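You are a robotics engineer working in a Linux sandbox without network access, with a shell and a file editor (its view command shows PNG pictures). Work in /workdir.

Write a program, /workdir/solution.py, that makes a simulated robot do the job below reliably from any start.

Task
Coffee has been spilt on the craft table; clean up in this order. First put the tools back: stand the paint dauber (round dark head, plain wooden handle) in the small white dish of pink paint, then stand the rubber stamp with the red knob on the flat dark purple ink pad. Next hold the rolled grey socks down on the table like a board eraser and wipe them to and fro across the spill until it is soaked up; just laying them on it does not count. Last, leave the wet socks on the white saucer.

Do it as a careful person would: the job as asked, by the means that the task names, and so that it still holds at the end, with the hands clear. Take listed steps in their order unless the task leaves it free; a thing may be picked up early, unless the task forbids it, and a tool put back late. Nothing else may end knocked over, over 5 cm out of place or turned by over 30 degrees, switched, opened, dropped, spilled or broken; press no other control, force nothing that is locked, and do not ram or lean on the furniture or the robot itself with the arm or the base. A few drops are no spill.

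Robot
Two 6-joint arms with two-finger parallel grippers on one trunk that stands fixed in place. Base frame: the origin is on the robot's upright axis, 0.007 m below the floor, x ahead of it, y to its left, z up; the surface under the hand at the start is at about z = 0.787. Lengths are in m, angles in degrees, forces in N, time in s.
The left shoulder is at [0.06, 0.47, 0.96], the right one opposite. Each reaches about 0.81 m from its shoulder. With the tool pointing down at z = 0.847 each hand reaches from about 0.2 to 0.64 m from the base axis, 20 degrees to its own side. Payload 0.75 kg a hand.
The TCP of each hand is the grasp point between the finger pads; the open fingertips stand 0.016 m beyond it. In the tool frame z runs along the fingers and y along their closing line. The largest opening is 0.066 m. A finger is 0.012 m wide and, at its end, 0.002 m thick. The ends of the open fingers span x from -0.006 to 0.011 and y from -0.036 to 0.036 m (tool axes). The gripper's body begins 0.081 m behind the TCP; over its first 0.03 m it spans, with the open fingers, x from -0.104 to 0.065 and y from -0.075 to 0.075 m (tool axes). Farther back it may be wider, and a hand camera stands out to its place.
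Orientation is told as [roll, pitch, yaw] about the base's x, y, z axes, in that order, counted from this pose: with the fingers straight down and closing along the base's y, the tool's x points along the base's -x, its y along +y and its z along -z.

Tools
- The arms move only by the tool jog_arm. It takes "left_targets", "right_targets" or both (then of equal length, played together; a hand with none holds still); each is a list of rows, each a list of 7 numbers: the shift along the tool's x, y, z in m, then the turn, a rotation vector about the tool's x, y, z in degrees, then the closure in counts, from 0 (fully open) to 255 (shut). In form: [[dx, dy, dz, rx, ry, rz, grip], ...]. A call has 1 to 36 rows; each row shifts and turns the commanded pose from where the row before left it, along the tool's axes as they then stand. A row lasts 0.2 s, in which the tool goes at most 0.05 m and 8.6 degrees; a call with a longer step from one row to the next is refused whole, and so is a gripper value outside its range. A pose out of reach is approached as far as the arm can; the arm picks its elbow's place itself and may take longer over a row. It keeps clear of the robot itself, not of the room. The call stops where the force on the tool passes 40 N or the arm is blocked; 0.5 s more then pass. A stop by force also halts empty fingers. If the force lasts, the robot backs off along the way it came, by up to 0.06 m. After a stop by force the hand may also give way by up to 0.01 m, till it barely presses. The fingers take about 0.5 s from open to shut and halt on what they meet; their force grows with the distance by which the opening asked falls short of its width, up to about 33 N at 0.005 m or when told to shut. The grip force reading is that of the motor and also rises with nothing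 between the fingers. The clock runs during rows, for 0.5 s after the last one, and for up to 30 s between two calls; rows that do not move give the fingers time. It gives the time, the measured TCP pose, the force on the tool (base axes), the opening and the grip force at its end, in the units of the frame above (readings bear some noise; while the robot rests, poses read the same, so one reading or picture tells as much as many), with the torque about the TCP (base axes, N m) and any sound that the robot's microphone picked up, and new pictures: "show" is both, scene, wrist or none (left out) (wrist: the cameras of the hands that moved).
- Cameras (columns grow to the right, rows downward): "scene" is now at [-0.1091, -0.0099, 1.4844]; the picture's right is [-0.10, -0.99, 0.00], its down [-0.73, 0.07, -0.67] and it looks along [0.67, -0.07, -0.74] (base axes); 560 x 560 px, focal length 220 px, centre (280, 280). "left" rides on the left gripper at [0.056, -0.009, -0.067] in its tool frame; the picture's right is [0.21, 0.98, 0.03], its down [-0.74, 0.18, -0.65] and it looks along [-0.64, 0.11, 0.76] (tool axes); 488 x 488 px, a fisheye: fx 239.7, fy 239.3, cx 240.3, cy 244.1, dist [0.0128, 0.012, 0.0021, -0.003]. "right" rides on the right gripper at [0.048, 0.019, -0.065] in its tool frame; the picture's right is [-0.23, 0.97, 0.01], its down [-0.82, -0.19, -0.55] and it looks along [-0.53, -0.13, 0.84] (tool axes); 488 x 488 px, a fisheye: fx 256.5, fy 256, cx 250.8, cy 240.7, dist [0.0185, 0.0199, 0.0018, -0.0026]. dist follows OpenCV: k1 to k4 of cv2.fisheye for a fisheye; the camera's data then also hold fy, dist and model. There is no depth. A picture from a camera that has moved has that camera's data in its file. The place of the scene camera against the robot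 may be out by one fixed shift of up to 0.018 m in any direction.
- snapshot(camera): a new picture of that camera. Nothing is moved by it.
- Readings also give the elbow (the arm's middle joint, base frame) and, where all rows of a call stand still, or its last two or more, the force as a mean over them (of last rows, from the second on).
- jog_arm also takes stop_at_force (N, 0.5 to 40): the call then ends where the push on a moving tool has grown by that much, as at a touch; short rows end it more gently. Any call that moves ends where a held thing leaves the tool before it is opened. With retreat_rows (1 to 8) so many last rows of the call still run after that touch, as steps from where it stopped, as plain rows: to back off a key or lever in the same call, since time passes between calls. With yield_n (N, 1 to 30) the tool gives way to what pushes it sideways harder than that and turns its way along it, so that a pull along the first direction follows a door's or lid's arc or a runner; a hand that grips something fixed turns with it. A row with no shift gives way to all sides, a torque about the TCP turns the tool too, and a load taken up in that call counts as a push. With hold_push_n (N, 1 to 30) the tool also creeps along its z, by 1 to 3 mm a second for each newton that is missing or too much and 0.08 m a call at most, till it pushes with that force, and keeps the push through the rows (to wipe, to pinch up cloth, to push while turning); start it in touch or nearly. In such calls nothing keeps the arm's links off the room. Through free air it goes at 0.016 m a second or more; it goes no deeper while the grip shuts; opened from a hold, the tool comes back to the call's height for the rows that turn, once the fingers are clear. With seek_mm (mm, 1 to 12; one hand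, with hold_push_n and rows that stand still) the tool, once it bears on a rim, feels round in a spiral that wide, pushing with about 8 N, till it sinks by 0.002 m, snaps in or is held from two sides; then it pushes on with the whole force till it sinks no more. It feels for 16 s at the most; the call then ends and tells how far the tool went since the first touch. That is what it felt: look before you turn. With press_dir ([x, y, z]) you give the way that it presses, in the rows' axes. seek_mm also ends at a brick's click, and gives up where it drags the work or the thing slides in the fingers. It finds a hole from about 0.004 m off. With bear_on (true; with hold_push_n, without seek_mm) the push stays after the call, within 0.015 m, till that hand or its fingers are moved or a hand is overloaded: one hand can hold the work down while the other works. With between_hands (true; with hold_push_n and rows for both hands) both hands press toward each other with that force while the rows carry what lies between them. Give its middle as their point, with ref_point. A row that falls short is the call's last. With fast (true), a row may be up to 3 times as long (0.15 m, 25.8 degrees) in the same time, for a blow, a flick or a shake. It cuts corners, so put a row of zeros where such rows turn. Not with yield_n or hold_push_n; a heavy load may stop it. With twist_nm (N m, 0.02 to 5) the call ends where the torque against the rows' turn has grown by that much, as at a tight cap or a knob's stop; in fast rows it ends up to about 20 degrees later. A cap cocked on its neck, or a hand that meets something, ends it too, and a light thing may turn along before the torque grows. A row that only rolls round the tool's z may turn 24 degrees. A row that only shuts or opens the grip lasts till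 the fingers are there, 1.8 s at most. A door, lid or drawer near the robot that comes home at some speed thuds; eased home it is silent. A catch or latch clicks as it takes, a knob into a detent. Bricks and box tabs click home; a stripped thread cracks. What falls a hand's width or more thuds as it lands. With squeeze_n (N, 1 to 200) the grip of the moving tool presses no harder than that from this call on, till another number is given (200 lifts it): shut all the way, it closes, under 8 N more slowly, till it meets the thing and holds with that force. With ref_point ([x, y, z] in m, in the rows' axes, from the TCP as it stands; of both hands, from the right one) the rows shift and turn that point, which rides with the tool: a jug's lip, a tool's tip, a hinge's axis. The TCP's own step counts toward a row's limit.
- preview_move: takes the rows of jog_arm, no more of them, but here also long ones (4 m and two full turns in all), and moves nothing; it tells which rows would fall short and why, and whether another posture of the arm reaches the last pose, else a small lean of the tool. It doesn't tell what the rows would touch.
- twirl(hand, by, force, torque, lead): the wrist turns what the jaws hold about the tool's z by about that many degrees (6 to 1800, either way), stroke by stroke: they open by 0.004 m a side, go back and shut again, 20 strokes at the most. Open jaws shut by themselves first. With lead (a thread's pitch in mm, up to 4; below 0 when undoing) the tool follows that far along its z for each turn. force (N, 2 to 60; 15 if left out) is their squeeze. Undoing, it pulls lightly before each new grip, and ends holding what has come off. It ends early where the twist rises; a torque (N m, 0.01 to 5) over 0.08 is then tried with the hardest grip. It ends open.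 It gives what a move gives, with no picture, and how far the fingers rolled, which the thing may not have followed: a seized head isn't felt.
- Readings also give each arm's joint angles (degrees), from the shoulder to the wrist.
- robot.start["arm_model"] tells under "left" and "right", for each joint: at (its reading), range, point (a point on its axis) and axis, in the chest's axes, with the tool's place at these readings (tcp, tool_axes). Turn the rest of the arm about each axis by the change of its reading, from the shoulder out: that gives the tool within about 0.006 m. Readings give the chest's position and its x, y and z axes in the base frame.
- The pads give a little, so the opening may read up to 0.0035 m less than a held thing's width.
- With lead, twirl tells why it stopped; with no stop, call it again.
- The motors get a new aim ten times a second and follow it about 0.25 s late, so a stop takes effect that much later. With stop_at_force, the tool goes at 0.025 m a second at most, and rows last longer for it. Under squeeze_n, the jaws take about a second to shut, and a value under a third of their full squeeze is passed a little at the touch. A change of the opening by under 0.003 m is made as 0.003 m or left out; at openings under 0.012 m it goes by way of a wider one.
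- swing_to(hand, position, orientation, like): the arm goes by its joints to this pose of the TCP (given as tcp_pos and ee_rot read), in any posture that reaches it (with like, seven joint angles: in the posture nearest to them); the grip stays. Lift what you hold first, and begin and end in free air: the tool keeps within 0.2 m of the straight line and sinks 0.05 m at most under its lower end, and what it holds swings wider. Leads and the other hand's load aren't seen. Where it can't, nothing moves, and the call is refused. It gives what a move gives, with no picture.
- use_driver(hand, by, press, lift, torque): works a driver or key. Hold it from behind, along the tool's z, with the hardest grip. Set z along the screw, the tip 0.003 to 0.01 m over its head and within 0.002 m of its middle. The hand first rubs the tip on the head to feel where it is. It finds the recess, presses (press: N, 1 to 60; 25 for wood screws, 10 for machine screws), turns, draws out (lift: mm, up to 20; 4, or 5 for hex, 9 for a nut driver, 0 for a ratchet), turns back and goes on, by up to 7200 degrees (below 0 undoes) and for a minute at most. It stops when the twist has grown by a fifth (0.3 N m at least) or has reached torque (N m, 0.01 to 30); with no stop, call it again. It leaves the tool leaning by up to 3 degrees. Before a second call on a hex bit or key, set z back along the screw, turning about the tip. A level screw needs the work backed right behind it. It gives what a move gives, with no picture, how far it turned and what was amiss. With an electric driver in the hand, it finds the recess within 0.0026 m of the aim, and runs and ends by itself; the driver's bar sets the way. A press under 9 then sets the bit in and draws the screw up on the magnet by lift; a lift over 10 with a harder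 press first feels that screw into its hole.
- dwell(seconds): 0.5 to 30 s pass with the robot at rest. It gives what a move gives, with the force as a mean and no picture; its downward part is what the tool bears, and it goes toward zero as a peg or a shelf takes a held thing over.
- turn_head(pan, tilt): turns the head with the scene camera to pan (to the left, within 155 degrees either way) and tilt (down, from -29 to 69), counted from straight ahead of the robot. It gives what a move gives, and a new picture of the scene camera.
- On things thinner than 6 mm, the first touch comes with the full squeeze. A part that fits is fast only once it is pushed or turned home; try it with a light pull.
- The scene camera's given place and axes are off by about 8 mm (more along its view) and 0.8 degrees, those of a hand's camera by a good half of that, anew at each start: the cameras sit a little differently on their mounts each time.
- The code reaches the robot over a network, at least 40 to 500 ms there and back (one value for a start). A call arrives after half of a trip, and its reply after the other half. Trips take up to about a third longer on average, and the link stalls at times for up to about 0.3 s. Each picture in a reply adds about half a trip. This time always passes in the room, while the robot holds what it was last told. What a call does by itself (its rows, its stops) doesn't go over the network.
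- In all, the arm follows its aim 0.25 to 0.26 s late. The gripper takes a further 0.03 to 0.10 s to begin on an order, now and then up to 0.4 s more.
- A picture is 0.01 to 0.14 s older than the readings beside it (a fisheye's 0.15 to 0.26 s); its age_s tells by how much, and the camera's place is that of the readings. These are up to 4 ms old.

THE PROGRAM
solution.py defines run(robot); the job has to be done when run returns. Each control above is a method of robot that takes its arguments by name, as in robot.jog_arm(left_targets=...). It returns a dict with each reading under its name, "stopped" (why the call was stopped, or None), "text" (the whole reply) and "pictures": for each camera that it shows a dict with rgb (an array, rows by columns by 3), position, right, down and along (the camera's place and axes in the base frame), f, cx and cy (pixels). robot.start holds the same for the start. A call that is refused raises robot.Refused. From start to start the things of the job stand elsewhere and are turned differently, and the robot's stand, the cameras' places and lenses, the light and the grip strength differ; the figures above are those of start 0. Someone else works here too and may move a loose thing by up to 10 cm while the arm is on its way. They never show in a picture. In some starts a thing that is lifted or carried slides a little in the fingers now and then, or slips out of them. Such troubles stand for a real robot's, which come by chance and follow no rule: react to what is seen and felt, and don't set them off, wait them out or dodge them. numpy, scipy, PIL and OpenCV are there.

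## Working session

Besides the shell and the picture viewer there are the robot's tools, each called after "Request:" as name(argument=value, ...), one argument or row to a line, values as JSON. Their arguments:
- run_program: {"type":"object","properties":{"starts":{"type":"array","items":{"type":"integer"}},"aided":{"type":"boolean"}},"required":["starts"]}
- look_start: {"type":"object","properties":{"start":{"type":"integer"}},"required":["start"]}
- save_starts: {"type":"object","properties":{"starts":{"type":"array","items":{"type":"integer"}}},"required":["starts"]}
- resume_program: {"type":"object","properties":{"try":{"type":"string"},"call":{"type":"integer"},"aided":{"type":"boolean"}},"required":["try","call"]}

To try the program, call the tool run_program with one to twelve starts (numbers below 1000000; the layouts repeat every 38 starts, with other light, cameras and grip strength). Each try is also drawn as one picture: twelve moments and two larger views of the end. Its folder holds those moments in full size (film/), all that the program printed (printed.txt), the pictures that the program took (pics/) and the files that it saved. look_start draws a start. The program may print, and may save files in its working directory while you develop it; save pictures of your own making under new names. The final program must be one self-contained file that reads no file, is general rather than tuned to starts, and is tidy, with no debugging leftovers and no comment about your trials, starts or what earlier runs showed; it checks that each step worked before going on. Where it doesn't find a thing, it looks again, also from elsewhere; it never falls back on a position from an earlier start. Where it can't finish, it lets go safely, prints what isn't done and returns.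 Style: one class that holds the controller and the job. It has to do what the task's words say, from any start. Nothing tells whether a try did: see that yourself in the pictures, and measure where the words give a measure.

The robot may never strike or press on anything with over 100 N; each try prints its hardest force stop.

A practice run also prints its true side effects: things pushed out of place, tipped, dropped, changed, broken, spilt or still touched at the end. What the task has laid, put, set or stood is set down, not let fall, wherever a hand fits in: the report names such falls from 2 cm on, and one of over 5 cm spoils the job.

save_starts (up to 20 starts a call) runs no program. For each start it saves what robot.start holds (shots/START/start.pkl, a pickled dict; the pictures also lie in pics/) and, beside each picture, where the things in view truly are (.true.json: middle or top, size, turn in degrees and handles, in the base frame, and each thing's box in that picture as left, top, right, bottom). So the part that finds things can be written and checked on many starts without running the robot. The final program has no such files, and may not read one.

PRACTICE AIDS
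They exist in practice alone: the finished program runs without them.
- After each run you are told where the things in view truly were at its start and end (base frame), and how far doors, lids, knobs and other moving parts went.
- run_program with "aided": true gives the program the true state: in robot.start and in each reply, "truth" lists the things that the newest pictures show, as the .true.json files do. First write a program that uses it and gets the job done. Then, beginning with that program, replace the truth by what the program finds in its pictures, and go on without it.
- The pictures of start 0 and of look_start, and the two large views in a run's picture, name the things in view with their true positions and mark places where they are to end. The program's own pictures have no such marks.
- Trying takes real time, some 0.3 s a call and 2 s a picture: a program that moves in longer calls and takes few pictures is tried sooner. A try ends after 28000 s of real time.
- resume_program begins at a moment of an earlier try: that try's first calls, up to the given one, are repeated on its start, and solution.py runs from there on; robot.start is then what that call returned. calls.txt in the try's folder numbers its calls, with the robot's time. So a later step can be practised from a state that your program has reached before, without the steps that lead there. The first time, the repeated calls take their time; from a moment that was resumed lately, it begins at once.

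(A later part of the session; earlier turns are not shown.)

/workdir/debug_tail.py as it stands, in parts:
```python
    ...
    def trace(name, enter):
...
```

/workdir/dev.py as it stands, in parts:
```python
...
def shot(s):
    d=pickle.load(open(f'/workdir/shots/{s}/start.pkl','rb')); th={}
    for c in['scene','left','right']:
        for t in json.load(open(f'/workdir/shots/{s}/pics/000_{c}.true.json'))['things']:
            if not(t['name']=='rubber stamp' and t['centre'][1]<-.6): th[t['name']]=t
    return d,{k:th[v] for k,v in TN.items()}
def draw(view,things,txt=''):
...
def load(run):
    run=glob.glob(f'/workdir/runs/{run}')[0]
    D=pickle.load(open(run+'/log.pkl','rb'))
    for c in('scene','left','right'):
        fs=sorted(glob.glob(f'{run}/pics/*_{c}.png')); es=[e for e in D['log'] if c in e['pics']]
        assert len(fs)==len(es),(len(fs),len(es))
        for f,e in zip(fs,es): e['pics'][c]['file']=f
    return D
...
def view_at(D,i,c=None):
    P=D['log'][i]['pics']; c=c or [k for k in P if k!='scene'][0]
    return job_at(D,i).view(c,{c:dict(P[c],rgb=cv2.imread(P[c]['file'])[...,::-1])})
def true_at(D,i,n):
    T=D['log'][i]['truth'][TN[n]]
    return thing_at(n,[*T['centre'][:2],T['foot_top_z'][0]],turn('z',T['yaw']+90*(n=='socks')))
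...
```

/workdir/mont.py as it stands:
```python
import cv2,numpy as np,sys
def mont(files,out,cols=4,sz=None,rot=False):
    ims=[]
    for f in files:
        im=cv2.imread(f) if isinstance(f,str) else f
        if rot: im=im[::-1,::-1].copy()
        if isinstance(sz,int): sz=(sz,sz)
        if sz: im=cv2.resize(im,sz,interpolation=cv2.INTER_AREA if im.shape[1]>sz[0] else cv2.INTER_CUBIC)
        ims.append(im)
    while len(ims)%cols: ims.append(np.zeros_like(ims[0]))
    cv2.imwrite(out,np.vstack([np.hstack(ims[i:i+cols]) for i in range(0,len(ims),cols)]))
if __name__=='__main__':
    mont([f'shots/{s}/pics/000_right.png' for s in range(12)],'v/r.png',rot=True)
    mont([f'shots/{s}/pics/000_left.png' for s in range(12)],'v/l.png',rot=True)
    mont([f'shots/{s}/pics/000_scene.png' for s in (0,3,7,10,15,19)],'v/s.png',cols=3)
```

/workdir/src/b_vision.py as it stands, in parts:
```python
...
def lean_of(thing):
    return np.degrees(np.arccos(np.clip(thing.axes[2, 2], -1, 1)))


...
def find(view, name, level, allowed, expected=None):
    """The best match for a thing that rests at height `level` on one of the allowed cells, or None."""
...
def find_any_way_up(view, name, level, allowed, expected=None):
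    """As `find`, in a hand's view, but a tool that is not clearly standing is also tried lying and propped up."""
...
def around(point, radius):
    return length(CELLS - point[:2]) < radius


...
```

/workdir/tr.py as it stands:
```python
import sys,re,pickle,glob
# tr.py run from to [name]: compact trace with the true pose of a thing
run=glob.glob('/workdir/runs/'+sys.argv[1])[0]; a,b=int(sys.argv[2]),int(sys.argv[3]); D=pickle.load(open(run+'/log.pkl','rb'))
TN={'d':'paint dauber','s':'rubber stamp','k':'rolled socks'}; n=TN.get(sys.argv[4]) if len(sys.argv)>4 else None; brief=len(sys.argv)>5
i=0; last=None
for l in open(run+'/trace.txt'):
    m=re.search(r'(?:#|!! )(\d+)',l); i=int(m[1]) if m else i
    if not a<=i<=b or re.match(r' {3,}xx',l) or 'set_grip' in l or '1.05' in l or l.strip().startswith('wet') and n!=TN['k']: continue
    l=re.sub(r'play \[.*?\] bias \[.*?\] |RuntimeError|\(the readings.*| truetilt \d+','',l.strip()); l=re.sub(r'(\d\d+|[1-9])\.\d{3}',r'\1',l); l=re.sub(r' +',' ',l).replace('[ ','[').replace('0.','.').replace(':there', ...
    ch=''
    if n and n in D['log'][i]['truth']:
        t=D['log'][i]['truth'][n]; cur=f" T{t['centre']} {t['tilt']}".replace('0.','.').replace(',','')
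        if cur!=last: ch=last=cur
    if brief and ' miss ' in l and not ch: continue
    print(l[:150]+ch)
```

Request:
run_program(
  starts=[0,5,7,14,16,17,19,51],
  aided=true,
)

```text
start 0: the program ran to its end; ended at 263 s after 120 calls; force stops 0; side effects: none; picture: runs/008_start0/film.png
truly, at the start (base frame, m): paint dauber middle [0.634, -0.067, 0.829], turned -115.0 degrees; dish of pink paint middle [0.568, 0.022, 0.799], turned 50.0 degrees; rubber stamp middle [0.571, -0.149, 0.823], turned 28.0 degrees; ink pad middle [0.518, 0.17, 0.795], turned 106.0 degrees; rolled socks middle [0.417, -0.185, 0.812], turned 110.0 degrees; saucer middle [0.358, 0.209, 0.796], turned -167.0 degrees; ticket in a laminating pouch middle [0.599, 0.216, 0.787], turned -178.0 degrees; badge blank with its print middle [0.555, 0.333, 0.789], turned 98.0 degrees; label maker q key middle [0.555, -0.322, 0.826], slid to -0.0 (shut 0.0, open 0.003); label maker a key middle [0.546, -0.343, 0.826], slid to -0.0 (shut 0.0, open 0.003); label maker z key middle [0.538, -0.364, 0.826], slid to -0.0 (shut 0.0, open 0.003); label maker power switch middle [0.592, -0.293, 0.829], slid to 0.0 (shut 0.0, open 0.014); label maker w key middle [0.568, -0.335, 0.826], slid to -0.0 (shut 0.0, open 0.003); label maker s key middle [0.559, -0.356, 0.826], slid to -0.0 (shut 0.0, open 0.003); label maker x key middle [0.551, -0.377, 0.826], slid to -0.0 (shut 0.0, open 0.003); label maker e key middle [0.58, -0.347, 0.826], slid to -0.0 (shut 0.0, open 0.003)
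truly, at the end (base frame, m): paint dauber middle [0.57, 0.021, 0.835], turned -116.0 degrees; dish of pink paint middle [0.571, 0.025, 0.799], turned 55.0 degrees; rubber stamp middle [0.519, 0.163, 0.839], turned 66.0 degrees; ink pad middle [0.518, 0.171, 0.795], turned 106.0 degrees; rolled socks middle [0.344, 0.218, 0.824], turned -135.0 degrees; saucer middle [0.358, 0.209, 0.796], turned -166.0 degrees; plywood door sign middle [0.4, 0.64, 0.793], turned -88.0 degrees; label maker b key middle [0.589, -0.415, 0.826], slid to -0.0 (shut 0.0, open 0.003); label maker print button middle [0.601, -0.461, 0.826], slid to -0.0 (shut 0.0, open 0.003); label maker n key middle [0.601, -0.428, 0.826], slid to -0.0 (shut 0.0, open 0.003); label maker m key middle [0.614, -0.441, 0.826], slid to -0.0 (shut 0.0, open 0.003); label maker h key middle [0.61, -0.407, 0.826], slid to -0.0 (shut 0.0, open 0.003); coaster with a transfer middle [0.561, 0.605, 0.789], turned -85.0 degrees; badge blank with its print middle [0.555, 0.333, 0.789], turned 98.0 degrees; label maker j key middle [0.623, -0.42, 0.826], slid to -0.0 (shut 0.0, open 0.003); badge blank with its print middle [0.604, 0.507, 0.789], turned 173.0 degrees
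truly, parts that move: label maker q key slides from 0 (shut) to 3 (open) mm: -0 at the start, -0 to -0 on the way, -0 at the end; label maker a key slides from 0 (shut) to 3 (open) mm: -0 at the start, -0 to -0 on the way, -0 at the end; label maker z key slides from 0 (shut) to 3 (open) mm: -0 at the start, -0 to -0 on the way, -0 at the end; label maker power switch slides from 0 (shut) to 14 (open) mm: 0 at the start, 0 to 0 on the way, 0 at the end; label maker w key slides from 0 (shut) to 3 (open) mm: -0 at the start, -0 to -0 on the way, -0 at the end; label maker s key slides from 0 (shut) to 3 (open) mm: -0 at the start, -0 to -0 on the way, -0 at the end; label maker x key slides from 0 (shut) to 3 (open) mm: -0 at the start, -0 to -0 on the way, -0 at the end; label maker e key slides from 0 (shut) to 3 (open) mm: -0 at the start, -0 to -0 on the way, -0 at the end
Done.

start 5: the program ran to its end; ended at 469 s after 189 calls; force stops 0; side effects: none; picture: runs/008_start5/film.png
truly, at the start (base frame, m): paint dauber middle [0.526, -0.336, 0.818], turned 35.0 degrees; dish of pink paint middle [0.527, -0.067, 0.788], turned -83.0 degrees; rubber stamp middle [0.47, -0.225, 0.812], turned -1.0 degrees; ink pad middle [0.449, 0.057, 0.783], turned 72.0 degrees; rolled socks middle [0.297, -0.283, 0.801], turned 13.0 degrees; saucer middle [0.342, 0.168, 0.786], turned -22.0 degrees; label maker z key middle [0.506, -0.48, 0.815], slid to -0.0 (shut 0.0, open 0.003); label maker a key middle [0.522, -0.464, 0.815], slid to -0.0 (shut 0.0, open 0.003); label maker q key middle [0.538, -0.448, 0.815], slid to -0.0 (shut 0.0, open 0.003); label maker x key middle [0.512, -0.496, 0.815], slid to -0.0 (shut 0.0, open 0.003); label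 maker s key middle [0.529, -0.48, 0.815], slid to -0.0 (shut 0.0, open 0.003); label maker clear button middle [0.496, -0.519, 0.815], slid to -0.0 (shut 0.0, open 0.003); label maker w key middle [0.545, -0.464, 0.815], slid to -0.0 (shut 0.0, open 0.003); label maker c key middle [0.519, -0.513, 0.815], slid to -0.0 (shut 0.0, open 0.003); label maker d key middle [0.535, -0.497, 0.815], slid to -0.0 (shut 0.0, open 0.003); label maker e key middle [0.551, -0.481, 0.815], slid to -0.0 (shut 0.0, open 0.003)
truly, at the end (base frame, m): paint dauber middle [0.527, -0.062, 0.823], turned 58.0 degrees; dish of pink paint middle [0.527, -0.067, 0.788], turned -83.0 degrees; rubber stamp middle [0.456, 0.064, 0.827], turned -26.0 degrees; ink pad middle [0.449, 0.057, 0.783], turned 72.0 degrees; rolled socks middle [0.341, 0.164, 0.812], turned 41.0 degrees; saucer middle [0.342, 0.166, 0.786], turned -21.0 degrees; plywood door sign middle [0.404, 0.534, 0.782], turned -93.0 degrees; label maker clear button middle [0.496, -0.519, 0.815], slid to -0.0 (shut 0.0, open 0.003); label maker z key middle [0.506, -0.48, 0.815], slid to -0.0 (shut 0.0, open 0.003); label maker x key middle [0.512, -0.496, 0.815], slid to -0.0 (shut 0.0, open 0.003); label maker a key middle [0.522, -0.464, 0.815], slid to -0.0 (shut 0.0, open 0.003); label maker c key middle [0.519, -0.513, 0.815], slid to -0.0 (shut 0.0, open 0.003); label maker s key middle [0.529, -0.48, 0.815], slid to -0.0 (shut 0.0, open 0.003); label maker v key middle [0.526, -0.53, 0.815], slid to -0.0 (shut 0.0, open 0.003); label maker d key middle [0.535, -0.497, 0.815], slid to -0.0 (shut 0.0, open 0.003); label maker q key middle [0.538, -0.448, 0.815], slid to -0.0 (shut 0.0, open 0.003)
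truly, parts that move: label maker z key slides from 0 (shut) to 3 (open) mm: -0 at the start, -0 to -0 on the way, -0 at the end; label maker a key slides from 0 (shut) to 3 (open) mm: -0 at the start, -0 to -0 on the way, -0 at the end; label maker q key slides from 0 (shut) to 3 (open) mm: -0 at the start, -0 to -0 on the way, -0 at the end; label maker x key slides from 0 (shut) to 3 (open) mm: -0 at the start, -0 to -0 on the way, -0 at the end; label maker s key slides from 0 (shut) to 3 (open) mm: -0 at the start, -0 to -0 on the way, -0 at the end; label maker clear button slides from 0 (shut) to 3 (open) mm: -0 at the start, -0 to -0 on the way, -0 at the end; label maker w key slides from 0 (shut) to 3 (open) mm: -0 at the start, -0 to -0 on the way, -0 at the end; label maker c key slides from 0 (shut) to 3 (open) mm: -0 at the start, -0 to -0 on the way, -0 at the end
stamp: the stamp lies differently than was thought
stamp: the stamp lies differently than was thought
socks: the socks may have moved
socks: the fingers did not close on it
socks: the socks may have moved
socks: the socks is no longer where it was
socks: the fingers did not close on it
socks: the fingers did not close on it
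socks: the fingers did not close on it
socks: the fingers did not close on it
Not done: the socks not on the saucer

start 7: the program ran to its end; ended at 329 s after 137 calls; force stops 0; side effects: none; picture: runs/008_start7/film.png
truly, at the start (base frame, m): paint dauber middle [0.531, -0.057, 0.82], turned 12.0 degrees; dish of pink paint middle [0.493, 0.128, 0.79], turned -180.0 degrees; rubber stamp middle [0.493, 0.006, 0.814], turned -97.0 degrees; ink pad middle [0.426, 0.258, 0.785], turned 76.0 degrees; rolled socks middle [0.337, -0.341, 0.803], turned -148.0 degrees; saucer middle [0.292, 0.3, 0.787], turned 27.0 degrees; gift card middle [0.43, -0.66, 0.778], turned -88.0 degrees; gift card middle [0.443, -0.819, 0.778], turned -83.0 degrees; ticket in a laminating pouch middle [0.537, 0.302, 0.778], turned -175.0 degrees; rubber stamp middle [0.596, -0.727, 0.814], turned -85.0 degrees; badge blank with its print middle [0.533, 0.43, 0.78], turned 100.0 degrees; yarn ball middle [0.59, -0.526, 0.813], turned 30.0 degrees; badge blank with its print middle [0.591, 0.491, 0.78], turned 146.0 degrees; knitting mill yarn guide middle [0.733, -0.628, 0.96], slid to 0.0 (shut 0.0, open 0.014); badge blank with its print middle [0.487, 0.587, 0.78], turned -124.0 degrees; laminator mode dial middle [0.804, 0.228, 0.871], turned to 0.0 degrees (shut 0.0, open 120.0)
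truly, at the end (base frame, m): paint dauber middle [0.491, 0.123, 0.826], turned 82.0 degrees; dish of pink paint middle [0.493, 0.128, 0.79], turned -180.0 degrees; rubber stamp middle [0.426, 0.253, 0.829], turned -128.0 degrees; ink pad middle [0.426, 0.258, 0.785], turned 76.0 degrees; rolled socks middle [0.287, 0.302, 0.815], turned 35.0 degrees; saucer middle [0.292, 0.3, 0.787], turned 27.0 degrees; badge blank with its print middle [0.487, 0.587, 0.78], turned -124.0 degrees; badge blank with its print middle [0.533, 0.43, 0.78], turned 100.0 degrees; gift card middle [0.43, -0.66, 0.778], turned -88.0 degrees; plywood door sign middle [0.318, 0.716, 0.784], turned -85.0 degrees; yarn ball middle [0.59, -0.526, 0.813], turned 30.0 degrees; badge blank with its print middle [0.591, 0.491, 0.78], turned 146.0 degrees; coaster with a transfer middle [0.48, 0.689, 0.78], turned -83.0 degrees; ticket in a laminating pouch middle [0.537, 0.302, 0.778], turned -175.0 degrees; label maker middle [0.593, -0.283, 0.795], turned -92.0 degrees; coaster with a transfer middle [0.472, 0.793, 0.78], turned -89.0 degrees
truly, parts that move: knitting mill yarn guide slides from 0 (shut) to 14 (open) mm: 0 at the start, 0 to 0 on the way, 0 at the end; laminator mode dial turns from 0 (shut) to 120 (open) degrees: 0 at the start, 0 to 0 on the way, 0 at the end; label maker b key slides from 0 (shut) to 3 (open) mm: -0 at the start, -0 to -0 on the way, -0 at the end; label maker h key slides from 0 (shut) to 3 (open) mm: -0 at the start, -0 to -0 on the way, -0 at the end; label maker v key slides from 0 (shut) to 3 (open) mm: -0 at the start, -0 to -0 on the way, -0 at the end; label maker u key slides from 0 (shut) to 3 (open) mm: -0 at the start, -0 to -0 on the way,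 -0 at the end; label maker clear button slides from 0 (shut) to 3 (open) mm: -0 at the start, -0 to -0 on the way, -0 at the end; label maker z key slides from 0 (shut) to 3 (open) mm: -0 at the start, -0 to -0 on the way, -0 at the end
dauber: the place is further off than planned
Done.

start 14: the program ran to its end; ended at 219 s after 77 calls; force stops 0; side effects: none; picture: runs/008_start14/film.png
truly, at the start (base frame, m): paint dauber middle [0.442, -0.3, 0.821], turned 131.0 degrees; dish of pink paint middle [0.484, -0.028, 0.791], turned -52.0 degrees; rubber stamp middle [0.54, -0.149, 0.815], turned 166.0 degrees; ink pad middle [0.422, 0.082, 0.786], turned 85.0 degrees; rolled socks middle [0.241, -0.3, 0.804], turned -108.0 degrees; saucer middle [0.291, 0.144, 0.789], turned -5.0 degrees; label maker q key middle [0.452, -0.419, 0.817], slid to -0.0 (shut 0.0, open 0.003); label maker power switch middle [0.493, -0.395, 0.821], slid to 0.0 (shut 0.0, open 0.014); label maker a key middle [0.44, -0.439, 0.817], slid to -0.0 (shut 0.0, open 0.003); ticket in a laminating pouch middle [0.532, 0.124, 0.779], turned 179.0 degrees; label maker w key middle [0.463, -0.433, 0.817], slid to -0.0 (shut 0.0, open 0.003); label maker z key middle [0.429, -0.459, 0.817], slid to -0.0 (shut 0.0, open 0.003); label maker s key middle [0.451, -0.453, 0.817], slid to -0.0 (shut 0.0, open 0.003); label maker e key middle [0.473, -0.448, 0.817], slid to -0.0 (shut 0.0, open 0.003); label maker x key middle [0.44, -0.473, 0.817], slid to -0.0 (shut 0.0, open 0.003); label maker d key middle [0.462, -0.467, 0.817], slid to -0.0 (shut 0.0, open 0.003)
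truly, at the end (base frame, m): paint dauber middle [0.488, -0.027, 0.827], turned 178.0 degrees; dish of pink paint middle [0.484, -0.028, 0.791], turned -52.0 degrees; rubber stamp middle [0.432, 0.086, 0.83], turned 173.0 degrees; ink pad middle [0.422, 0.082, 0.786], turned 85.0 degrees; rolled socks middle [0.297, 0.14, 0.814], turned 152.0 degrees; saucer middle [0.291, 0.143, 0.789], turned -6.0 degrees; label maker z key middle [0.429, -0.459, 0.817], slid to -0.0 (shut 0.0, open 0.003); label maker clear button middle [0.43, -0.499, 0.817], slid to -0.0 (shut 0.0, open 0.003); label maker x key middle [0.44, -0.473, 0.817], slid to -0.0 (shut 0.0, open 0.003); label maker a key middle [0.44, -0.439, 0.817], slid to -0.0 (shut 0.0, open 0.003); label maker s key middle [0.451, -0.453, 0.817], slid to -0.0 (shut 0.0, open 0.003); label maker c key middle [0.451, -0.487, 0.817], slid to -0.0 (shut 0.0, open 0.003); label maker q key middle [0.452, -0.419, 0.817], slid to -0.0 (shut 0.0, open 0.003); label maker d key middle [0.462, -0.467, 0.817], slid to -0.0 (shut 0.0, open 0.003); label maker w key middle [0.463, -0.433, 0.817], slid to -0.0 (shut 0.0, open 0.003); label maker v key middle [0.462, -0.502, 0.817], slid to -0.0 (shut 0.0, open 0.003)
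truly, parts that move: label maker q key slides from 0 (shut) to 3 (open) mm: -0 at the start, -0 to -0 on the way, -0 at the end; label maker power switch slides from 0 (shut) to 14 (open) mm: 0 at the start, 0 to 0 on the way, 0 at the end; label maker a key slides from 0 (shut) to 3 (open) mm: -0 at the start, -0 to -0 on the way, -0 at the end; label maker w key slides from 0 (shut) to 3 (open) mm: -0 at the start, -0 to -0 on the way, -0 at the end; label maker z key slides from 0 (shut) to 3 (open) mm: -0 at the start, -0 to -0 on the way, -0 at the end; label maker s key slides from 0 (shut) to 3 (open) mm: -0 at the start, -0 to -0 on the way, -0 at the end; label maker e key slides from 0 (shut) to 3 (open) mm: -0 at the start, -0 to -0 on the way, -0 at the end; label maker x key slides from 0 (shut) to 3 (open) mm: -0 at the start, -0 to -0 on the way, -0 at the end
Done.

start 16: the program ran to its end; ended at 207 s after 56 calls; force stops 1, the hardest at 40 N; side effects: none; picture: runs/008_start16/film.png
truly, at the start (base frame, m): paint dauber middle [0.533, -0.032, 0.822], turned 84.0 degrees; dish of pink paint middle [0.482, 0.092, 0.792], turned -149.0 degrees; rubber stamp middle [0.563, -0.181, 0.816], turned 59.0 degrees; ink pad middle [0.472, 0.209, 0.788], turned 90.0 degrees; rolled socks middle [0.47, -0.2, 0.805], turned 157.0 degrees; saucer middle [0.34, 0.193, 0.79], turned 107.0 degrees; ticket in a laminating pouch middle [0.558, 0.237, 0.78], turned -177.0 degrees; label maker print button middle [0.525, -0.361, 0.819], slid to -0.0 (shut 0.0, open 0.003); label maker clear button middle [0.571, -0.295, 0.819], slid to -0.0 (shut 0.0, open 0.003); label maker n key middle [0.558, -0.356, 0.819], slid to -0.0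 (shut 0.0, open 0.003); label maker m key middle [0.548, -0.37, 0.819], slid to -0.0 (shut 0.0, open 0.003); label maker j key middle [0.57, -0.375, 0.819], slid to -0.0 (shut 0.0, open 0.003); badge blank with its print middle [0.524, 0.42, 0.782], turned 157.0 degrees; label maker i key middle [0.582, -0.395, 0.819], slid to -0.0 (shut 0.0, open 0.003); label maker middle [0.607, -0.404, 0.797], turned -125.0 degrees
truly, at the end (base frame, m): paint dauber middle [0.484, 0.094, 0.828], turned 49.0 degrees; dish of pink paint middle [0.482, 0.092, 0.792], turned -149.0 degrees; rubber stamp middle [0.563, -0.181, 0.816], turned 59.0 degrees; ink pad middle [0.472, 0.209, 0.788], turned 90.0 degrees; rolled socks middle [0.47, -0.2, 0.805], turned 157.0 degrees; saucer middle [0.34, 0.193, 0.79], turned 107.0 degrees; plywood door sign middle [0.352, 0.657, 0.786], turned -87.0 degrees; badge blank with its print middle [0.524, 0.42, 0.782], turned 157.0 degrees; label maker l key middle [0.549, -0.404, 0.819], slid to -0.0 (shut 0.0, open 0.003); label maker p key middle [0.561, -0.424, 0.819], slid to -0.0 (shut 0.0, open 0.003); label maker o key middle [0.571, -0.409, 0.819], slid to -0.0 (shut 0.0, open 0.003); badge blank with its print middle [0.559, 0.527, 0.782], turned 174.0 degrees; coaster with a transfer middle [0.514, 0.625, 0.782], turned -84.0 degrees; label maker i key middle [0.582, -0.395, 0.819], slid to -0.0 (shut 0.0, open 0.003); yarn ball middle [0.556, -0.617, 0.815], turned 13.0 degrees; gift card middle [0.42, -0.721, 0.78], turned -90.0 degrees
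truly, parts that move: label maker print button slides from 0 (shut) to 3 (open) mm: -0 at the start, -0 to -0 on the way, -0 at the end; label maker clear button slides from 0 (shut) to 3 (open) mm: -0 at the start, -0 to -0 on the way, -0 at the end; label maker n key slides from 0 (shut) to 3 (open) mm: -0 at the start, -0 to -0 on the way, -0 at the end; label maker m key slides from 0 (shut) to 3 (open) mm: -0 at the start, -0 to -0 on the way, -0 at the end; label maker j key slides from 0 (shut) to 3 (open) mm: -0 at the start, -0 to -0 on the way, -0 at the end; label maker i key slides from 0 (shut) to 3 (open) mm: -0 at the start, -0 to -0 on the way, -0 at the end; label maker z key slides from 0 (shut) to 3 (open) mm: -0 at the start, -0 to -0 on the way, -0 at the end; label maker x key slides from 0 (shut) to 3 (open) mm: -0 at the start, -0 to -0 on the way, -0 at the end
dauber: stopped in row 7 (left hand): the force on the tool passed its limit at 40 N (the readings are from after the stop) (hand on the other arm); the commanded pose is now the measured one
stamp: the stamp lies differently than was thought
stamp: the stamp lies differently than was thought
stamp: the stamp lies differently than was thought
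stamp: the stamp lies differently than was thought
stamp: the stamp lies differently than was thought
stamp: the stamp lies differently than was thought
stamp: the stamp lies differently than was thought
stamp: the stamp lies differently than was thought
stamp: no way was found to reach it or its place
Not done: the stamp not on the pad; the socks not on the saucer; the coffee not soaked up

start 17: the program ran to its end; ended at 218 s after 67 calls; force stops 0; side effects: dauber tipped; dauber was dropped, not set down; picture: runs/008_start17/film.png
truly, at the start (base frame, m): paint dauber middle [0.537, -0.086, 0.829], turned -164.0 degrees; dish of pink paint middle [0.594, 0.065, 0.799], turned -45.0 degrees; rubber stamp middle [0.549, -0.154, 0.822], turned -38.0 degrees; ink pad middle [0.466, 0.22, 0.794], turned 97.0 degrees; rolled socks middle [0.344, -0.3, 0.811], turned -103.0 degrees; saucer middle [0.341, 0.178, 0.796], turned 172.0 degrees; label maker z key middle [0.528, -0.276, 0.825], slid to -0.0 (shut 0.0, open 0.003); label maker a key middle [0.542, -0.258, 0.825], slid to -0.0 (shut 0.0, open 0.003); label maker q key middle [0.556, -0.24, 0.825], slid to -0.0 (shut 0.0, open 0.003); label maker x key middle [0.537, -0.292, 0.825], slid to -0.0 (shut 0.0, open 0.003); label maker s key middle [0.551, -0.274, 0.825], slid to -0.0 (shut 0.0, open 0.003); label maker clear button middle [0.523, -0.317, 0.825], slid to -0.0 (shut 0.0, open 0.003); label maker w key middle [0.565, -0.256, 0.825], slid to -0.0 (shut 0.0, open 0.003); label maker c key middle [0.545, -0.308, 0.825], slid to -0.0 (shut 0.0, open 0.003); label maker d key middle [0.559, -0.29, 0.825], slid to -0.0 (shut 0.0, open 0.003); label maker e key middle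 [0.573, -0.272, 0.825], slid to -0.0 (shut 0.0, open 0.003)
truly, at the end (base frame, m): paint dauber middle [0.524, 0.283, 0.807], turned -141.0 degrees; dish of pink paint middle [0.594, 0.065, 0.799], turned -45.0 degrees; rubber stamp middle [0.549, -0.154, 0.822], turned -38.0 degrees; ink pad middle [0.466, 0.22, 0.794], turned 97.0 degrees; rolled socks middle [0.344, -0.3, 0.811], turned -103.0 degrees; saucer middle [0.341, 0.178, 0.796], turned 172.0 degrees; plywood door sign middle [0.343, 0.662, 0.792], turned -85.0 degrees; label maker print button middle [0.562, -0.387, 0.825], slid to -0.0 (shut 0.0, open 0.003); coaster with a transfer middle [0.506, 0.637, 0.788], turned -82.0 degrees; coaster with a transfer middle [0.496, 0.742, 0.788], turned -89.0 degrees; heat press heat dial middle [0.622, 0.703, 0.84], turned to 0.0 degrees (shut 0.0, open 120.0); label maker l key middle [0.612, -0.384, 0.825], slid to -0.0 (shut 0.0, open 0.003); gift card middle [0.469, -0.712, 0.787], turned -87.0 degrees; label maker p key middle [0.634, -0.382, 0.825], slid to -0.0 (shut 0.0, open 0.003); yarn ball middle [0.618, -0.626, 0.822], turned -12.0 degrees; label maker middle [0.636, -0.331, 0.804], turned -61.0 degrees
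truly, parts that move: label maker z key slides from 0 (shut) to 3 (open) mm: -0 at the start, -0 to -0 on the way, -0 at the end; label maker a key slides from 0 (shut) to 3 (open) mm: -0 at the start, -0 to -0 on the way, -0 at the end; label maker q key slides from 0 (shut) to 3 (open) mm: -0 at the start, -0 to -0 on the way, -0 at the end; label maker x key slides from 0 (shut) to 3 (open) mm: -0 at the start, -0 to -0 on the way, -0 at the end; label maker s key slides from 0 (shut) to 3 (open) mm: -0 at the start, -0 to -0 on the way, -0 at the end; label maker clear button slides from 0 (shut) to 3 (open) mm: -0 at the start, -0 to -0 on the way, -0 at the end; label maker w key slides from 0 (shut) to 3 (open) mm: -0 at the start, -0 to -0 on the way, -0 at the end; label maker c key slides from 0 (shut) to 3 (open) mm: -0 at the start, -0 to -0 on the way, -0 at the end
dauber: the dish may have moved
dauber: the dauber is no longer where it was
dauber: the dauber was not found
dauber: the dauber was not found
Not done: the dauber not on the dish; the stamp not on the pad; the socks not on the saucer; the coffee not soaked up

start 19: the program ran to its end; ended at 276 s after 116 calls; force stops 0; side effects: none; picture: runs/008_start19/film.png
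truly, at the start (base frame, m): paint dauber middle [0.55, -0.087, 0.823], turned -121.0 degrees; dish of pink paint middle [0.578, 0.026, 0.793], turned -141.0 degrees; rubber stamp middle [0.538, -0.264, 0.817], turned 19.0 degrees; ink pad middle [0.473, 0.24, 0.789], turned -89.0 degrees; rolled socks middle [0.498, -0.213, 0.806], turned -63.0 degrees; saucer middle [0.379, 0.085, 0.79], turned 100.0 degrees; ticket in a laminating pouch middle [0.57, 0.199, 0.781], turned -173.0 degrees; label maker z key middle [0.569, -0.344, 0.82], slid to -0.0 (shut 0.0, open 0.003); label maker a key middle [0.587, -0.33, 0.82], slid to -0.0 (shut 0.0, open 0.003); label maker clear button middle [0.556, -0.383, 0.82], slid to -0.0 (shut 0.0, open 0.003); label maker x key middle [0.574, -0.361, 0.82], slid to -0.0 (shut 0.0, open 0.003); label maker q key middle [0.605, -0.315, 0.82], slid to -0.0 (shut 0.0, open 0.003); label maker s key middle [0.592, -0.347, 0.82], slid to -0.0 (shut 0.0, open 0.003); label maker c key middle [0.579, -0.379, 0.82], slid to -0.0 (shut 0.0, open 0.003); label maker w key middle [0.61, -0.332, 0.82], slid to -0.0 (shut 0.0, open 0.003); label maker d key middle [0.597, -0.364, 0.82], slid to -0.0 (shut 0.0, open 0.003)
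truly, at the end (base frame, m): paint dauber middle [0.576, 0.027, 0.828], turned -93.0 degrees; dish of pink paint middle [0.578, 0.026, 0.793], turned -141.0 degrees; rubber stamp middle [0.475, 0.238, 0.832], turned 102.0 degrees; ink pad middle [0.474, 0.24, 0.789], turned -89.0 degrees; rolled socks middle [0.375, 0.103, 0.816], turned -24.0 degrees; saucer middle [0.371, 0.095, 0.79], turned 84.0 degrees; plywood door sign middle [0.334, 0.604, 0.787], turned -83.0 degrees; coaster with a transfer middle [0.498, 0.583, 0.783], turned -80.0 degrees; label maker clear button middle [0.556, -0.383, 0.82], slid to -0.0 (shut 0.0, open 0.003); label maker print button middle [0.578, -0.459, 0.82], slid to -0.0 (shut 0.0, open 0.003); label maker v key middle [0.585, -0.396, 0.82], slid to -0.0 (shut 0.0, open 0.003); label maker b key middle [0.59, -0.413, 0.82], slid to -0.0 (shut 0.0, open 0.003); label maker c key middle [0.579, -0.379, 0.82], slid to -0.0 (shut 0.0, open 0.003); label maker n key middle [0.595, -0.431, 0.82], slid to -0.0 (shut 0.0, open 0.003); badge blank with its print middle [0.566, 0.49, 0.783], turned -164.0 degrees; label maker g key middle [0.607, -0.399, 0.82], slid to -0.0 (shut 0.0, open 0.003)
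truly, parts that move: label maker z key slides from 0 (shut) to 3 (open) mm: -0 at the start, -0 to -0 on the way, -0 at the end; label maker a key slides from 0 (shut) to 3 (open) mm: -0 at the start, -0 to -0 on the way, -0 at the end; label maker clear button slides from 0 (shut) to 3 (open) mm: -0 at the start, -0 to -0 on the way, -0 at the end; label maker x key slides from 0 (shut) to 3 (open) mm: -0 at the start, -0 to -0 on the way, -0 at the end; label maker q key slides from 0 (shut) to 3 (open) mm: -0 at the start, -0 to -0 on the way, -0 at the end; label maker s key slides from 0 (shut) to 3 (open) mm: -0 at the start, -0 to -0 on the way, -0 at the end; label maker c key slides from 0 (shut) to 3 (open) mm: -0 at the start, -0 to -0 on the way, -0 at the end; label maker w key slides from 0 (shut) to 3 (open) mm: -0 at the start, -0 to -0 on the way, -0 at the end
dauber: the place is further off than planned
Done.

start 51: the program ran to its end; ended at 464 s after 174 calls; force stops 0; side effects: none; picture: runs/008_start51/film.png
truly, at the start (base frame, m): paint dauber middle [0.523, -0.243, 0.815], turned 87.0 degrees; dish of pink paint middle [0.546, -0.053, 0.784], turned 161.0 degrees; rubber stamp middle [0.511, -0.165, 0.808], turned -76.0 degrees; ink pad middle [0.486, 0.095, 0.781], turned 89.0 degrees; rolled socks middle [0.338, -0.366, 0.797], turned -13.0 degrees; saucer middle [0.346, 0.062, 0.783], turned -107.0 degrees; label maker clear button middle [0.55, -0.384, 0.811], slid to -0.0 (shut 0.0, open 0.003); label maker c key middle [0.569, -0.399, 0.811], slid to -0.0 (shut 0.0, open 0.003); label maker v key middle [0.559, -0.414, 0.811], slid to -0.0 (shut 0.0, open 0.003); label maker x key middle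 [0.578, -0.384, 0.811], slid to -0.0 (shut 0.0, open 0.003); label maker print button middle [0.508, -0.451, 0.811], slid to -0.0 (shut 0.0, open 0.003); label maker b key middle [0.55, -0.429, 0.811], slid to -0.0 (shut 0.0, open 0.003); label maker z key middle [0.588, -0.368, 0.811], slid to -0.0 (shut 0.0, open 0.003); label maker n key middle [0.54, -0.445, 0.811], slid to -0.0 (shut 0.0, open 0.003); label maker m key middle [0.531, -0.46, 0.811], slid to -0.0 (shut 0.0, open 0.003); label maker f key middle [0.582, -0.418, 0.811], slid to -0.0 (shut 0.0, open 0.003)
truly, at the end (base frame, m): paint dauber middle [0.552, -0.046, 0.82], turned 60.0 degrees; dish of pink paint middle [0.546, -0.053, 0.784], turned 161.0 degrees; rubber stamp middle [0.493, 0.1, 0.824], turned 4.0 degrees; ink pad middle [0.486, 0.096, 0.781], turned 89.0 degrees; rolled socks middle [0.356, 0.059, 0.807], turned 2.0 degrees; saucer middle [0.351, 0.058, 0.783], turned -137.0 degrees; plywood door sign middle [0.396, 0.555, 0.778], turned -91.0 degrees; label maker print button middle [0.508, -0.451, 0.811], slid to -0.0 (shut 0.0, open 0.003); label maker m key middle [0.531, -0.46, 0.811], slid to -0.0 (shut 0.0, open 0.003); label maker l key middle [0.534, -0.494, 0.811], slid to -0.0 (shut 0.0, open 0.003); label maker n key middle [0.54, -0.445, 0.811], slid to -0.0 (shut 0.0, open 0.003); label maker k key middle [0.544, -0.479, 0.811], slid to -0.0 (shut 0.0, open 0.003); label maker p key middle [0.547, -0.513, 0.811], slid to -0.0 (shut 0.0, open 0.003); label maker b key middle [0.55, -0.429, 0.811], slid to -0.0 (shut 0.0, open 0.003); label maker j key middle [0.553, -0.463, 0.811], slid to -0.0 (shut 0.0, open 0.003); label maker o key middle [0.557, -0.497, 0.811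], slid to -0.0 (shut 0.0, open 0.003)
truly, parts that move: label maker clear button slides from 0 (shut) to 3 (open) mm: -0 at the start, -0 to -0 on the way, -0 at the end; label maker c key slides from 0 (shut) to 3 (open) mm: -0 at the start, -0 to -0 on the way, -0 at the end; label maker v key slides from 0 (shut) to 3 (open) mm: -0 at the start, -0 to -0 on the way, -0 at the end; label maker x key slides from 0 (shut) to 3 (open) mm: -0 at the start, -0 to -0 on the way, -0 at the end; label maker print button slides from 0 (shut) to 3 (open) mm: -0 at the start, -0 to -0 on the way, -0 at the end; label maker b key slides from 0 (shut) to 3 (open) mm: -0 at the start, -0 to -0 on the way, -0 at the end; label maker z key slides from 0 (shut) to 3 (open) mm: -0 at the start, -0 to -0 on the way, -0 at the end; label maker n key slides from 0 (shut) to 3 (open) mm: -0 at the start, -0 to -0 on the way, -0 at the end
socks: the socks may have moved
socks: the fingers did not close on it
socks: the socks is no longer where it was
socks: the fingers did not close on it
socks: the socks may have moved
socks: the fingers did not close on it
socks: the socks may have moved
socks: the fingers did not close on it
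Not done: the socks not on the saucer
```

```bash
cd /workdir && python3 summ.py 008 | grep -v "^     " ; python3 tr.py 008_start17 8 60 d b | cut -c1-160 | head -60
```

```text
008_start0 t262.4 picks da st st so so wet [0, 0, 0] Fmax 30 lowhand {'soc': 0.8} lowscene {'dau': 0.72, 'dis': 0.7} gone ['dau', 'dau'] off [4, 8, 16] pushed {'dish of pink paint': 4}
008_start5 t469.1 picks da st st st so so so so so so so so so so wet [0, 0, 0, 0, 0, 0, 0, 0, 0, 0] Fmax 28 lowhand {'sta': 0.8, 'soc': 0.74} lowscene {'sau': 0.66} gone ['soc', 'soc', 'soc', 'soc', 'soc', 'soc', 'soc', 'soc', 'soc', 'soc', 'soc', 'soc', 'soc', 'soc', 'soc'] off [5, 9, 2] pushed {}
008_start7 t329.2 picks da da da st so so wet [8, 7, 0, 0] Fmax 29 lowhand {} lowscene {'sau': 0.63} gone ['soc'] off [5, 5, 5] pushed {}
008_start14 t218.2 picks da st so wet [0, 0] Fmax 27 lowhand {} lowscene {} gone [] off [4, 10, 6] pushed {}
008_start16 t205.8 picks da da st st st st st st st st st wet [] Fmax 30 lowhand {} lowscene {} gone [] off [2, 400, 413] pushed {}
008_start17 t218.3 picks da da da da wet [] Fmax 33 lowhand {} lowscene {} gone ['dau', 'dau'] off [228, 383, 478] pushed {}
008_start19 t275.4 picks da da st st so wet [0, 0] Fmax 31 lowhand {} lowscene {} gone [] off [2, 2, 8] pushed {'saucer': 12}
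008_start51 t463.4 picks da st so so so so so so so so so so wet [0, 0, 0, 0, 0, 0, 0, 0, 0, 0] Fmax 34 lowhand {'soc': 0.7} lowscene {'sau': 0.72} gone ['soc', 'soc', 'soc', 'soc', 'soc'] off [9, 8, 5] pushed {'saucer': 6}
#8 t25.2 > deliver T[.538 -.087 .829] 1
#9 r to [.542 -.08 .876 53 2. ] miss [-.2 .1 -7. ] F7 op .0139 T[.537 -.087 .857] 1
#10 r to [.355 -.161 .863 45. 20] miss [2.4 2.4 4.6] F7 op .0139 T[.353 -.164 .855] 2
#10 scene sta:hidden soc:hidden dis:.99 pad:.98 sau:.99
#10 held <dauber [.357 -.162 .812] m.00 v.00 lean 2 yaw -10 err [4. 2. 1.]> tilt 21 [.023 -.002 .051]
#10 t31.1 > lower_to_touch right [.356 -.163 .842 45. 20]
#11 r to [.356 -.163 .856 45. 20] miss [-1.2 .2 1.7] F7 op .0139 T[.35 -.168 .844] 1
#12 r to [.356 -.163 .852 45. 20] miss [-.5 -.9 .3] F8 op .0139 T[.351 -.169 .839] 1
#13 r to [.356 -.163 .848 45. 20] miss [-.7 -1.1 -.5] F6 op .0139 T[.351 -.169 .834] 1
#14 r to [.356 -.163 .844 45. 20] miss [-.2 -.3 .6] F8 op .0139 T[.352 -.168 .831] 1
#15 r to [.356 -.163 .84 45. 20] miss [.4 .1 2.4] F12 op .0139 T[.352 -.168 .829] 1
#16 r to [.356 -.163 .836 45. 20] miss [.9 .6 6.4] F15 op .0139 T[.353 -.168 .829] 1
#17 r to [.357 -.162 .842 45. 20] miss [-.4 -.3 -.2] F6 op .0139 T[.352 -.168 .829] 0
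#17 t38.3 > let_go
#19 t42.5 > survey
#21 scene dau:.93 sta:.96 soc:.91 dis:1.00 pad:.98 sau:.99
#21 t46.0 > pick dauber
#21 plan_pick = (left [.354 -.178 .843 -63 45. ])
#22 scene dau:hidden sta:hidden soc:.91 dis:.77 pad:hidden sau:1.00
#22 sight = <dauber [.351 -.17 .78 ] m.96 v1.00 lean 6 yaw 5 err [-1. -2. -6.]>
#23 sight_again = <dauber [.348 -.172 .781] m.96 v1.00 lean 6 yaw -0 err [-4. -4. -5.]>
#24 sight_again = <dauber [.348 -.174 .781] m.90 v1.00 lean 6 yaw 2 err [-4. -6. -5.]>
#25 sight_again = <dauber [.348 -.174 .782] m.92 v1.00 lean 6 yaw 6 err [-4. -6. -4.]>
#26 t62.7 > deliver T[.35 -.168 .829] 0
#27 l to [.347 -.186 .862 -63 45. ] miss [-1.6 1.3 -8.8] F10 op .0104 T[.348 -.167 .844] 1
#28 l to [.601 .074 .888 -63 48] miss [.2 -2.1 2.1] F29 op .0104 T[.606 .093 .883] 8
#28 scene sta:.93 soc:.91 dis:hidden pad:.97 sau:.99
#28 held <dauber [.601 .078 .832] m.00 v.00 lean 5 yaw 6 err [-5. -15. -6.]> tilt 46 [.047 .003 .033]
xx deliver ('the dish may have moved')
#28 t7.1 > survey
!! 29 jog_arm None ["left hand out of reach, approached as far as the arm can: row 9 (row 9: the arm can't take that pose from this posture; short by  T[.509 .2
#30 scene sta:.95 soc:.91 dis:1.00 pad:hidden sau:.99
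#30 t73.8 > deliver
!! 31 jog_arm None ["left hand out of reach, approached as far as the arm can: row 1 (row 1: the arm can't take that pose from this posture; short by  T[.505 .2
#31 scene sta:.93 soc:.91 dis:1.00 pad:hidden sau:.99
#31 held <dauber [.503 .188 .844] m.00 v.00 lean 3 yaw 38 err [-2. -14. -2.]> tilt 47 [.048 .003 .033]
#31 sight = <dish [.583 .045 .772] m.98 v1.00 lean 3 yaw -9 err [-11. -2. -14.]>
!! 32 jog_arm None ["left hand out of reach, approached as far as the arm can: row 1 (row 1: the arm can't take that pose from this posture; short by  T[.497 .2
#32 t77.7 > lower_to_touch left [.591 .039 .835 -19 46]
#33 l to [.591 .039 .849 -19 46] miss [-9.8 154.2 49.3] F15 op .0104 T[.494 .215 .882] 5
#34 l to [.591 .039 .845 -19 46] miss [-89.2 154.1 5.5] F6 op .0104 T[.496 .215 .879] 6
#35 l to [.591 .039 .841 -19 46] miss [-89.2 154.9 47.1] F6 op .0104 T[.495 .216 .872] 5
#36 l to [.591 .039 .837 -19 46] miss [-88.5 153.9 46.4] F6 op .0104 T[.496 .215 .867] 5
#37 l to [.591 .039 .833 -19 46] miss [-88.1 153.3 47.2] F7 op .0104 T[.497 .215 .864] 5
#38 l to [.591 .039 .829 -19 46] miss [-87.8 152.8 47.5] F6 op .0104 T[.497 .215 .86] 5
#39 l to [.591 .039 .825 -19 46] miss [-87.7 152.7 47.1] F6 op .0104 T[.497 .215 .855] 5
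#40 l to [.591 .039 .821 -19 46] miss [-87.9 152.4 48. ] F8 op .0104 T[.498 .215 .853] 5
#41 l to [.591 .039 .817 -19 46] miss [-88. 152.3 46.6] F7 op .0104 T[.497 .215 .847] 5
#42 l to [.591 .039 .813 -19 46] miss [-87.7 151.9 48.4] F8 op .0104 T[.498 .215 .845] 5
#43 l to [.591 .039 .809 -19 46] miss [-86.5 15.8 51.9] F7 op .0104 T[.499 .214 .845] 3
#44 l to [.504 .19 .861 -19 46] miss [-52.4 164.6 33.3] F15 op .0104 T[.446 .377 .881] 2
#44 t94.8 > let_go
#46 l to [.412 .37 .965 -19 46] miss [-18.1 187.7 38. ] F10 op .066 T[.524 .283 .807] 90
xx deliver ('the dauber is no longer where it was')
#46 t99.6 > survey
#48 scene dau:gone sta:.95 soc:.91 dis:1.00 pad:.98 sau:.99
#48 t103.5 > search_with_hands dauber
#57 t159.9 > pick dauber
xx pick LookupError('the dauber was not found')
#57 t159.9 > survey
```

```bash
cd /workdir && python3 tr.py 008_start16 0 6 d | cut -c1-160; python3 tr.py 008_start16 22 36 s b | cut -c1-160
```

```text
#0 t.0 > survey T[.533 -.032 .822] 0
#3 scene dau:moved.92 sta:moved.95 soc:moved.94 dis:moved.98 pad:moved.98 sau:moved.99
<dauber [.547 -.014 .78 ] m.92 v1.00 lean 0 yaw -13 err [14. 18. .]>
<stamp [.576 -.166 .78 ] m.95 v1.00 lean 0 yaw -25 err [13. 15. .]>
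<socks [.482 -.187 .78 ] m.94 v.97 lean 0 yaw 69 err [12. 13. -.]>
<dish [.492 .113 .78 ] m.98 v1.00 lean 0 yaw -12 err [1. 21. -.]>
<pad [.48 .232 .78 ] m.98 v1.00 lean 0 yaw 90 err [8. 23. -.]>
<saucer [.348 .215 .78 ] m.99 v1.00 lean 0 yaw 14 err [8. 22. -.]>
#3 t7.9 > pick dauber
#4 r to [.469 -.087 .94 43 8. ] miss [.7 -2. -.4] F9 op .0661
#4 scene dau:.91 sta:hidden soc:.94 dis:.98 pad:.98 sau:1.00
#4 sight = <dauber [.539 -.029 .779] m.96 v1.00 lean 2 yaw -11 err [6. 3. -1.]>
#4 plan_pick = (left [.543 -.032 .835 -44 4. ])
#5 l to [.513 -.003 .915 -44 4. ] miss [-.5 -1.8 11.3] F14 op .0661
#5 scene dau:hidden sta:hidden soc:.94 dis:.98 pad:.97 sau:1.00
#5 sight = <dauber [.535 -.035 .783] m.96 v1.00 lean 3 yaw -9 err [2. -3. 3.]>
#6 l to [.525 -.027 .879 -44 4. ] miss [7.7 1.6 31.5] F30 op .0661
#6 sight_again = <dauber [.534 -.035 .783] m.96 v1.00 lean 2 yaw -10 err [1. -3. 3.]>
#22 l to [.482 .089 .849 -84.56 43] miss [-1.5 -.1 1.9] F10 op .0113 T[.563 -.181 .816] 0
#28 t85.0 > let_go
#30 sight_again = <dauber [.485 .093 .781] m.95 v1.00 lean 4 yaw -9 err [1. -1. -3.]>
#30 sight_again = <dish [.483 .095 .781] m.98 v.66 lean 1 yaw -36 err [1. 3. 1.]>
#30 t9.5 > survey
#32 scene dau:.96 sta:.95 soc:.94 dis:hidden pad:.98 sau:1.00
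#32 t96.1 > pick stamp
#32 plan_pick = (right [.568 -.177 .827 75 35. ])
#33 scene dau:.96 sta:.95 soc:.94 dis:hidden pad:.98 sau:1.00
xx pick ('the stamp lies differently than was thought')
#33 t103.5 > survey
#35 scene dau:.96 sta:hidden soc:.90 dis:hidden pad:.98 sau:1.00
#35 t11.3 > pick stamp
#35 plan_pick = (right [.579 -.119 .809 59 2. ])
#36 scene dau:.94 sta:hidden soc:.90 dis:hidden pad:.98 sau:1.00
xx pick ('the stamp lies differently than was thought')
#36 t117.2 > survey
```

```bash
cd /workdir && grep -A1 "!! 29\|!! 31" runs/008_start17/trace.txt | cut -c1-420; cat > t14.py <<'E'
from dev import *
D=load('008_start17')
for i in (22,27,28,29,31,32,44,46,47):
    r=D['log'][i]['r']
    if 'left_tcp_pos' in r: print(i,r['left_tcp_pos'],r['left_ee_rot'],r['left_joint angles'])
d,_=shot(0)
for j in d['arm_model']['left']['joints'] if 'joints' in d['arm_model']['left'] else [d['arm_model']['left']]: print(j)
D=load('008_start16'); ims=[]
for i in (33,36):
    v=view_at(D,i); T=true_at(D,i,'stamp'); s=find(v,'stamp',.78,around(T.foot,.1),T); t=find_any_way_up(v,'stamp',.78,around(T.foot,.1),T)
    print(s and (s.match,s.foot,lean_of(s)),t.match,lean_of(t)); ims.append(draw(v,[s,t],str(i)))
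D=load('008_start5')
import re
T=open('runs/008_start5/trace.txt').read()
for m in list(re.finditer('xx sight .*lies diff',T))[:2]:
    i=int(re.findall(r'#(\d+)',T[:m.start()])[-1])
    v=view_at(D,i); U=true_at(D,i,'stamp'); s=find(v,'stamp',.776,around(U.foot,.1),U); t=find_any_way_up(v,'stamp',.776,around(U.foot,.1),U)
    print(s and (s.match,s.foot,lean_of(s)),t.match,lean_of(t)); ims.append(draw(v,[s,t],str(i)))
mont(ims,'v/a.png',4,400)
E
python3 t14.py
```

```text
   !! 29 jog_arm None ["left hand out of reach, approached as far as the arm can: row 9 (row 9: the arm can't take that pose from this posture; short by 0.009 m and 2.0 degrees)"]
  #29 l to [ 0.403  0.361  0.86  46.216 46.083] miss [ 109.2 -174.2   40.8] play [-1.   1.  -0.7] bias [ 0.1  -0.92 -0.25] F18 op 0.0104
--
   !! 31 jog_arm None ["left hand out of reach, approached as far as the arm can: row 1 (row 1: the arm can't take that pose from this posture; short by 0.035 m and 0.0 degrees)"]
  #31 l to [  0.591   0.067   0.887 -19.634  46.083] miss [-83.2 115.6  14.6] play [ 1.  1. -1.] bias [ 1.2 -1.9  1. ] F18 op 0.0104
22 [0.3326, -0.1364, 0.9207] [0.1, -44.7, -63.6] [66.4, 39.9, 0.0, 67.5, -4.5, 28.1, 6.0]
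27 [0.3454, -0.1845, 0.8535] [0.1, -44.0, -63.3] [67.2, 57.4, 0.0, 46.9, -5.4, 31.8, 7.4]
28 [0.6011, 0.0716, 0.8899] [-0.2, -49.3, -64.0] [28.9, 47.1, 0.0, 62.5, 47.0, 36.8, -65.4]
29 [0.5119, 0.1863, 0.9007] [-1.7, -48.8, -30.8] [31.8, 18.8, 0.0, 111.1, 37.5, 1.6, -36.9]
31 [0.5079, 0.1829, 0.9018] [-1.8, -48.9, -30.9] [32.3, 18.4, 0.0, 111.5, 31.3, 1.4, -30.4]
32 [0.5005, 0.1896, 0.9027] [-1.2, -48.6, -31.3] [32.3, 17.0, 0.0, 113.6, 28.5, 1.1, -27.9]
44 [0.4518, 0.3542, 0.8946] [-1.7, -49.0, -30.8] [7.2, 3.1, 0.0, 137.2, 107.3, 20.2, -124.7]
46 [0.3938, 0.5576, 1.0028] [-3.5, -51.7, -29.2] [-40.7, -10.8, 0.0, 128.5, 59.3, 61.7, -101.6]
47 [0.3314, 0.6811, 1.059] [-3.2, -0.6, -12.5] [-39.3, -1.6, 0.0, 92.2, 2.4, 91.6, -51.8]
{'at': [52.43, 19.9, 0.0, 76.89, -0.02, 84.06, 52.39], 'range': [[-175.0, 175.0], [-104.0, 70.0], [0.0, 0.0], [2.0, 178.0], [-175.0, 175.0], [-105.0, 126.0], [-175.0, 175.0]], 'point': [[0.06, 0.47, -0.0481], [0.06, 0.47, 0.0], [0.06, 0.47, 0.0], [0.1564, 0.3447, 0.2618], [0.2775, 0.1873, 0.2382], [0.338, 0.1086, 0.2264], [0.3371, 0.1098, 0.1216]], 'axis': [[0.0, 0.0, -1.0], [0.7927, 0.6097, 0.0], [0.0, 0.0, 0.0], [0.7927, 0.6097, 0.0], [-0.6054, 0.7871, 0.1181], [0.7927, 0.6096, 0.0003], [0.0087, -0.0119, 0.9999]], 'slides': [False, False, False, False, False, False, False], 'tcp': [0.3363, 0.1109, 0.0267], 'tool_axes': [[-1.0, 0.0, 0.0079], [0.0001, 0.9999, 0.0119], [-0.0079, 0.0119, -0.9999]]}
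(np.float64(0.658753709198813), array([ 0.574, -0.124,  0.754]), np.float64(9.144383642702518)) 0.8845314979553223 83.87791771989758
(np.float64(0.9002808988764045), array([ 0.576, -0.156,  0.766]), np.float64(11.227373510913592)) 0.9002808988764045 11.227373510913592
(np.float64(0.8496732026143791), array([ 0.469, -0.226,  0.776]), np.float64(5.246992467028585)) 0.8624531030654907 104.63734348677356
(np.float64(0.8890649762282092), array([ 0.466, -0.219,  0.775]), np.float64(3.6979137269938476)) 0.8890649762282092 3.6979137269938476
```

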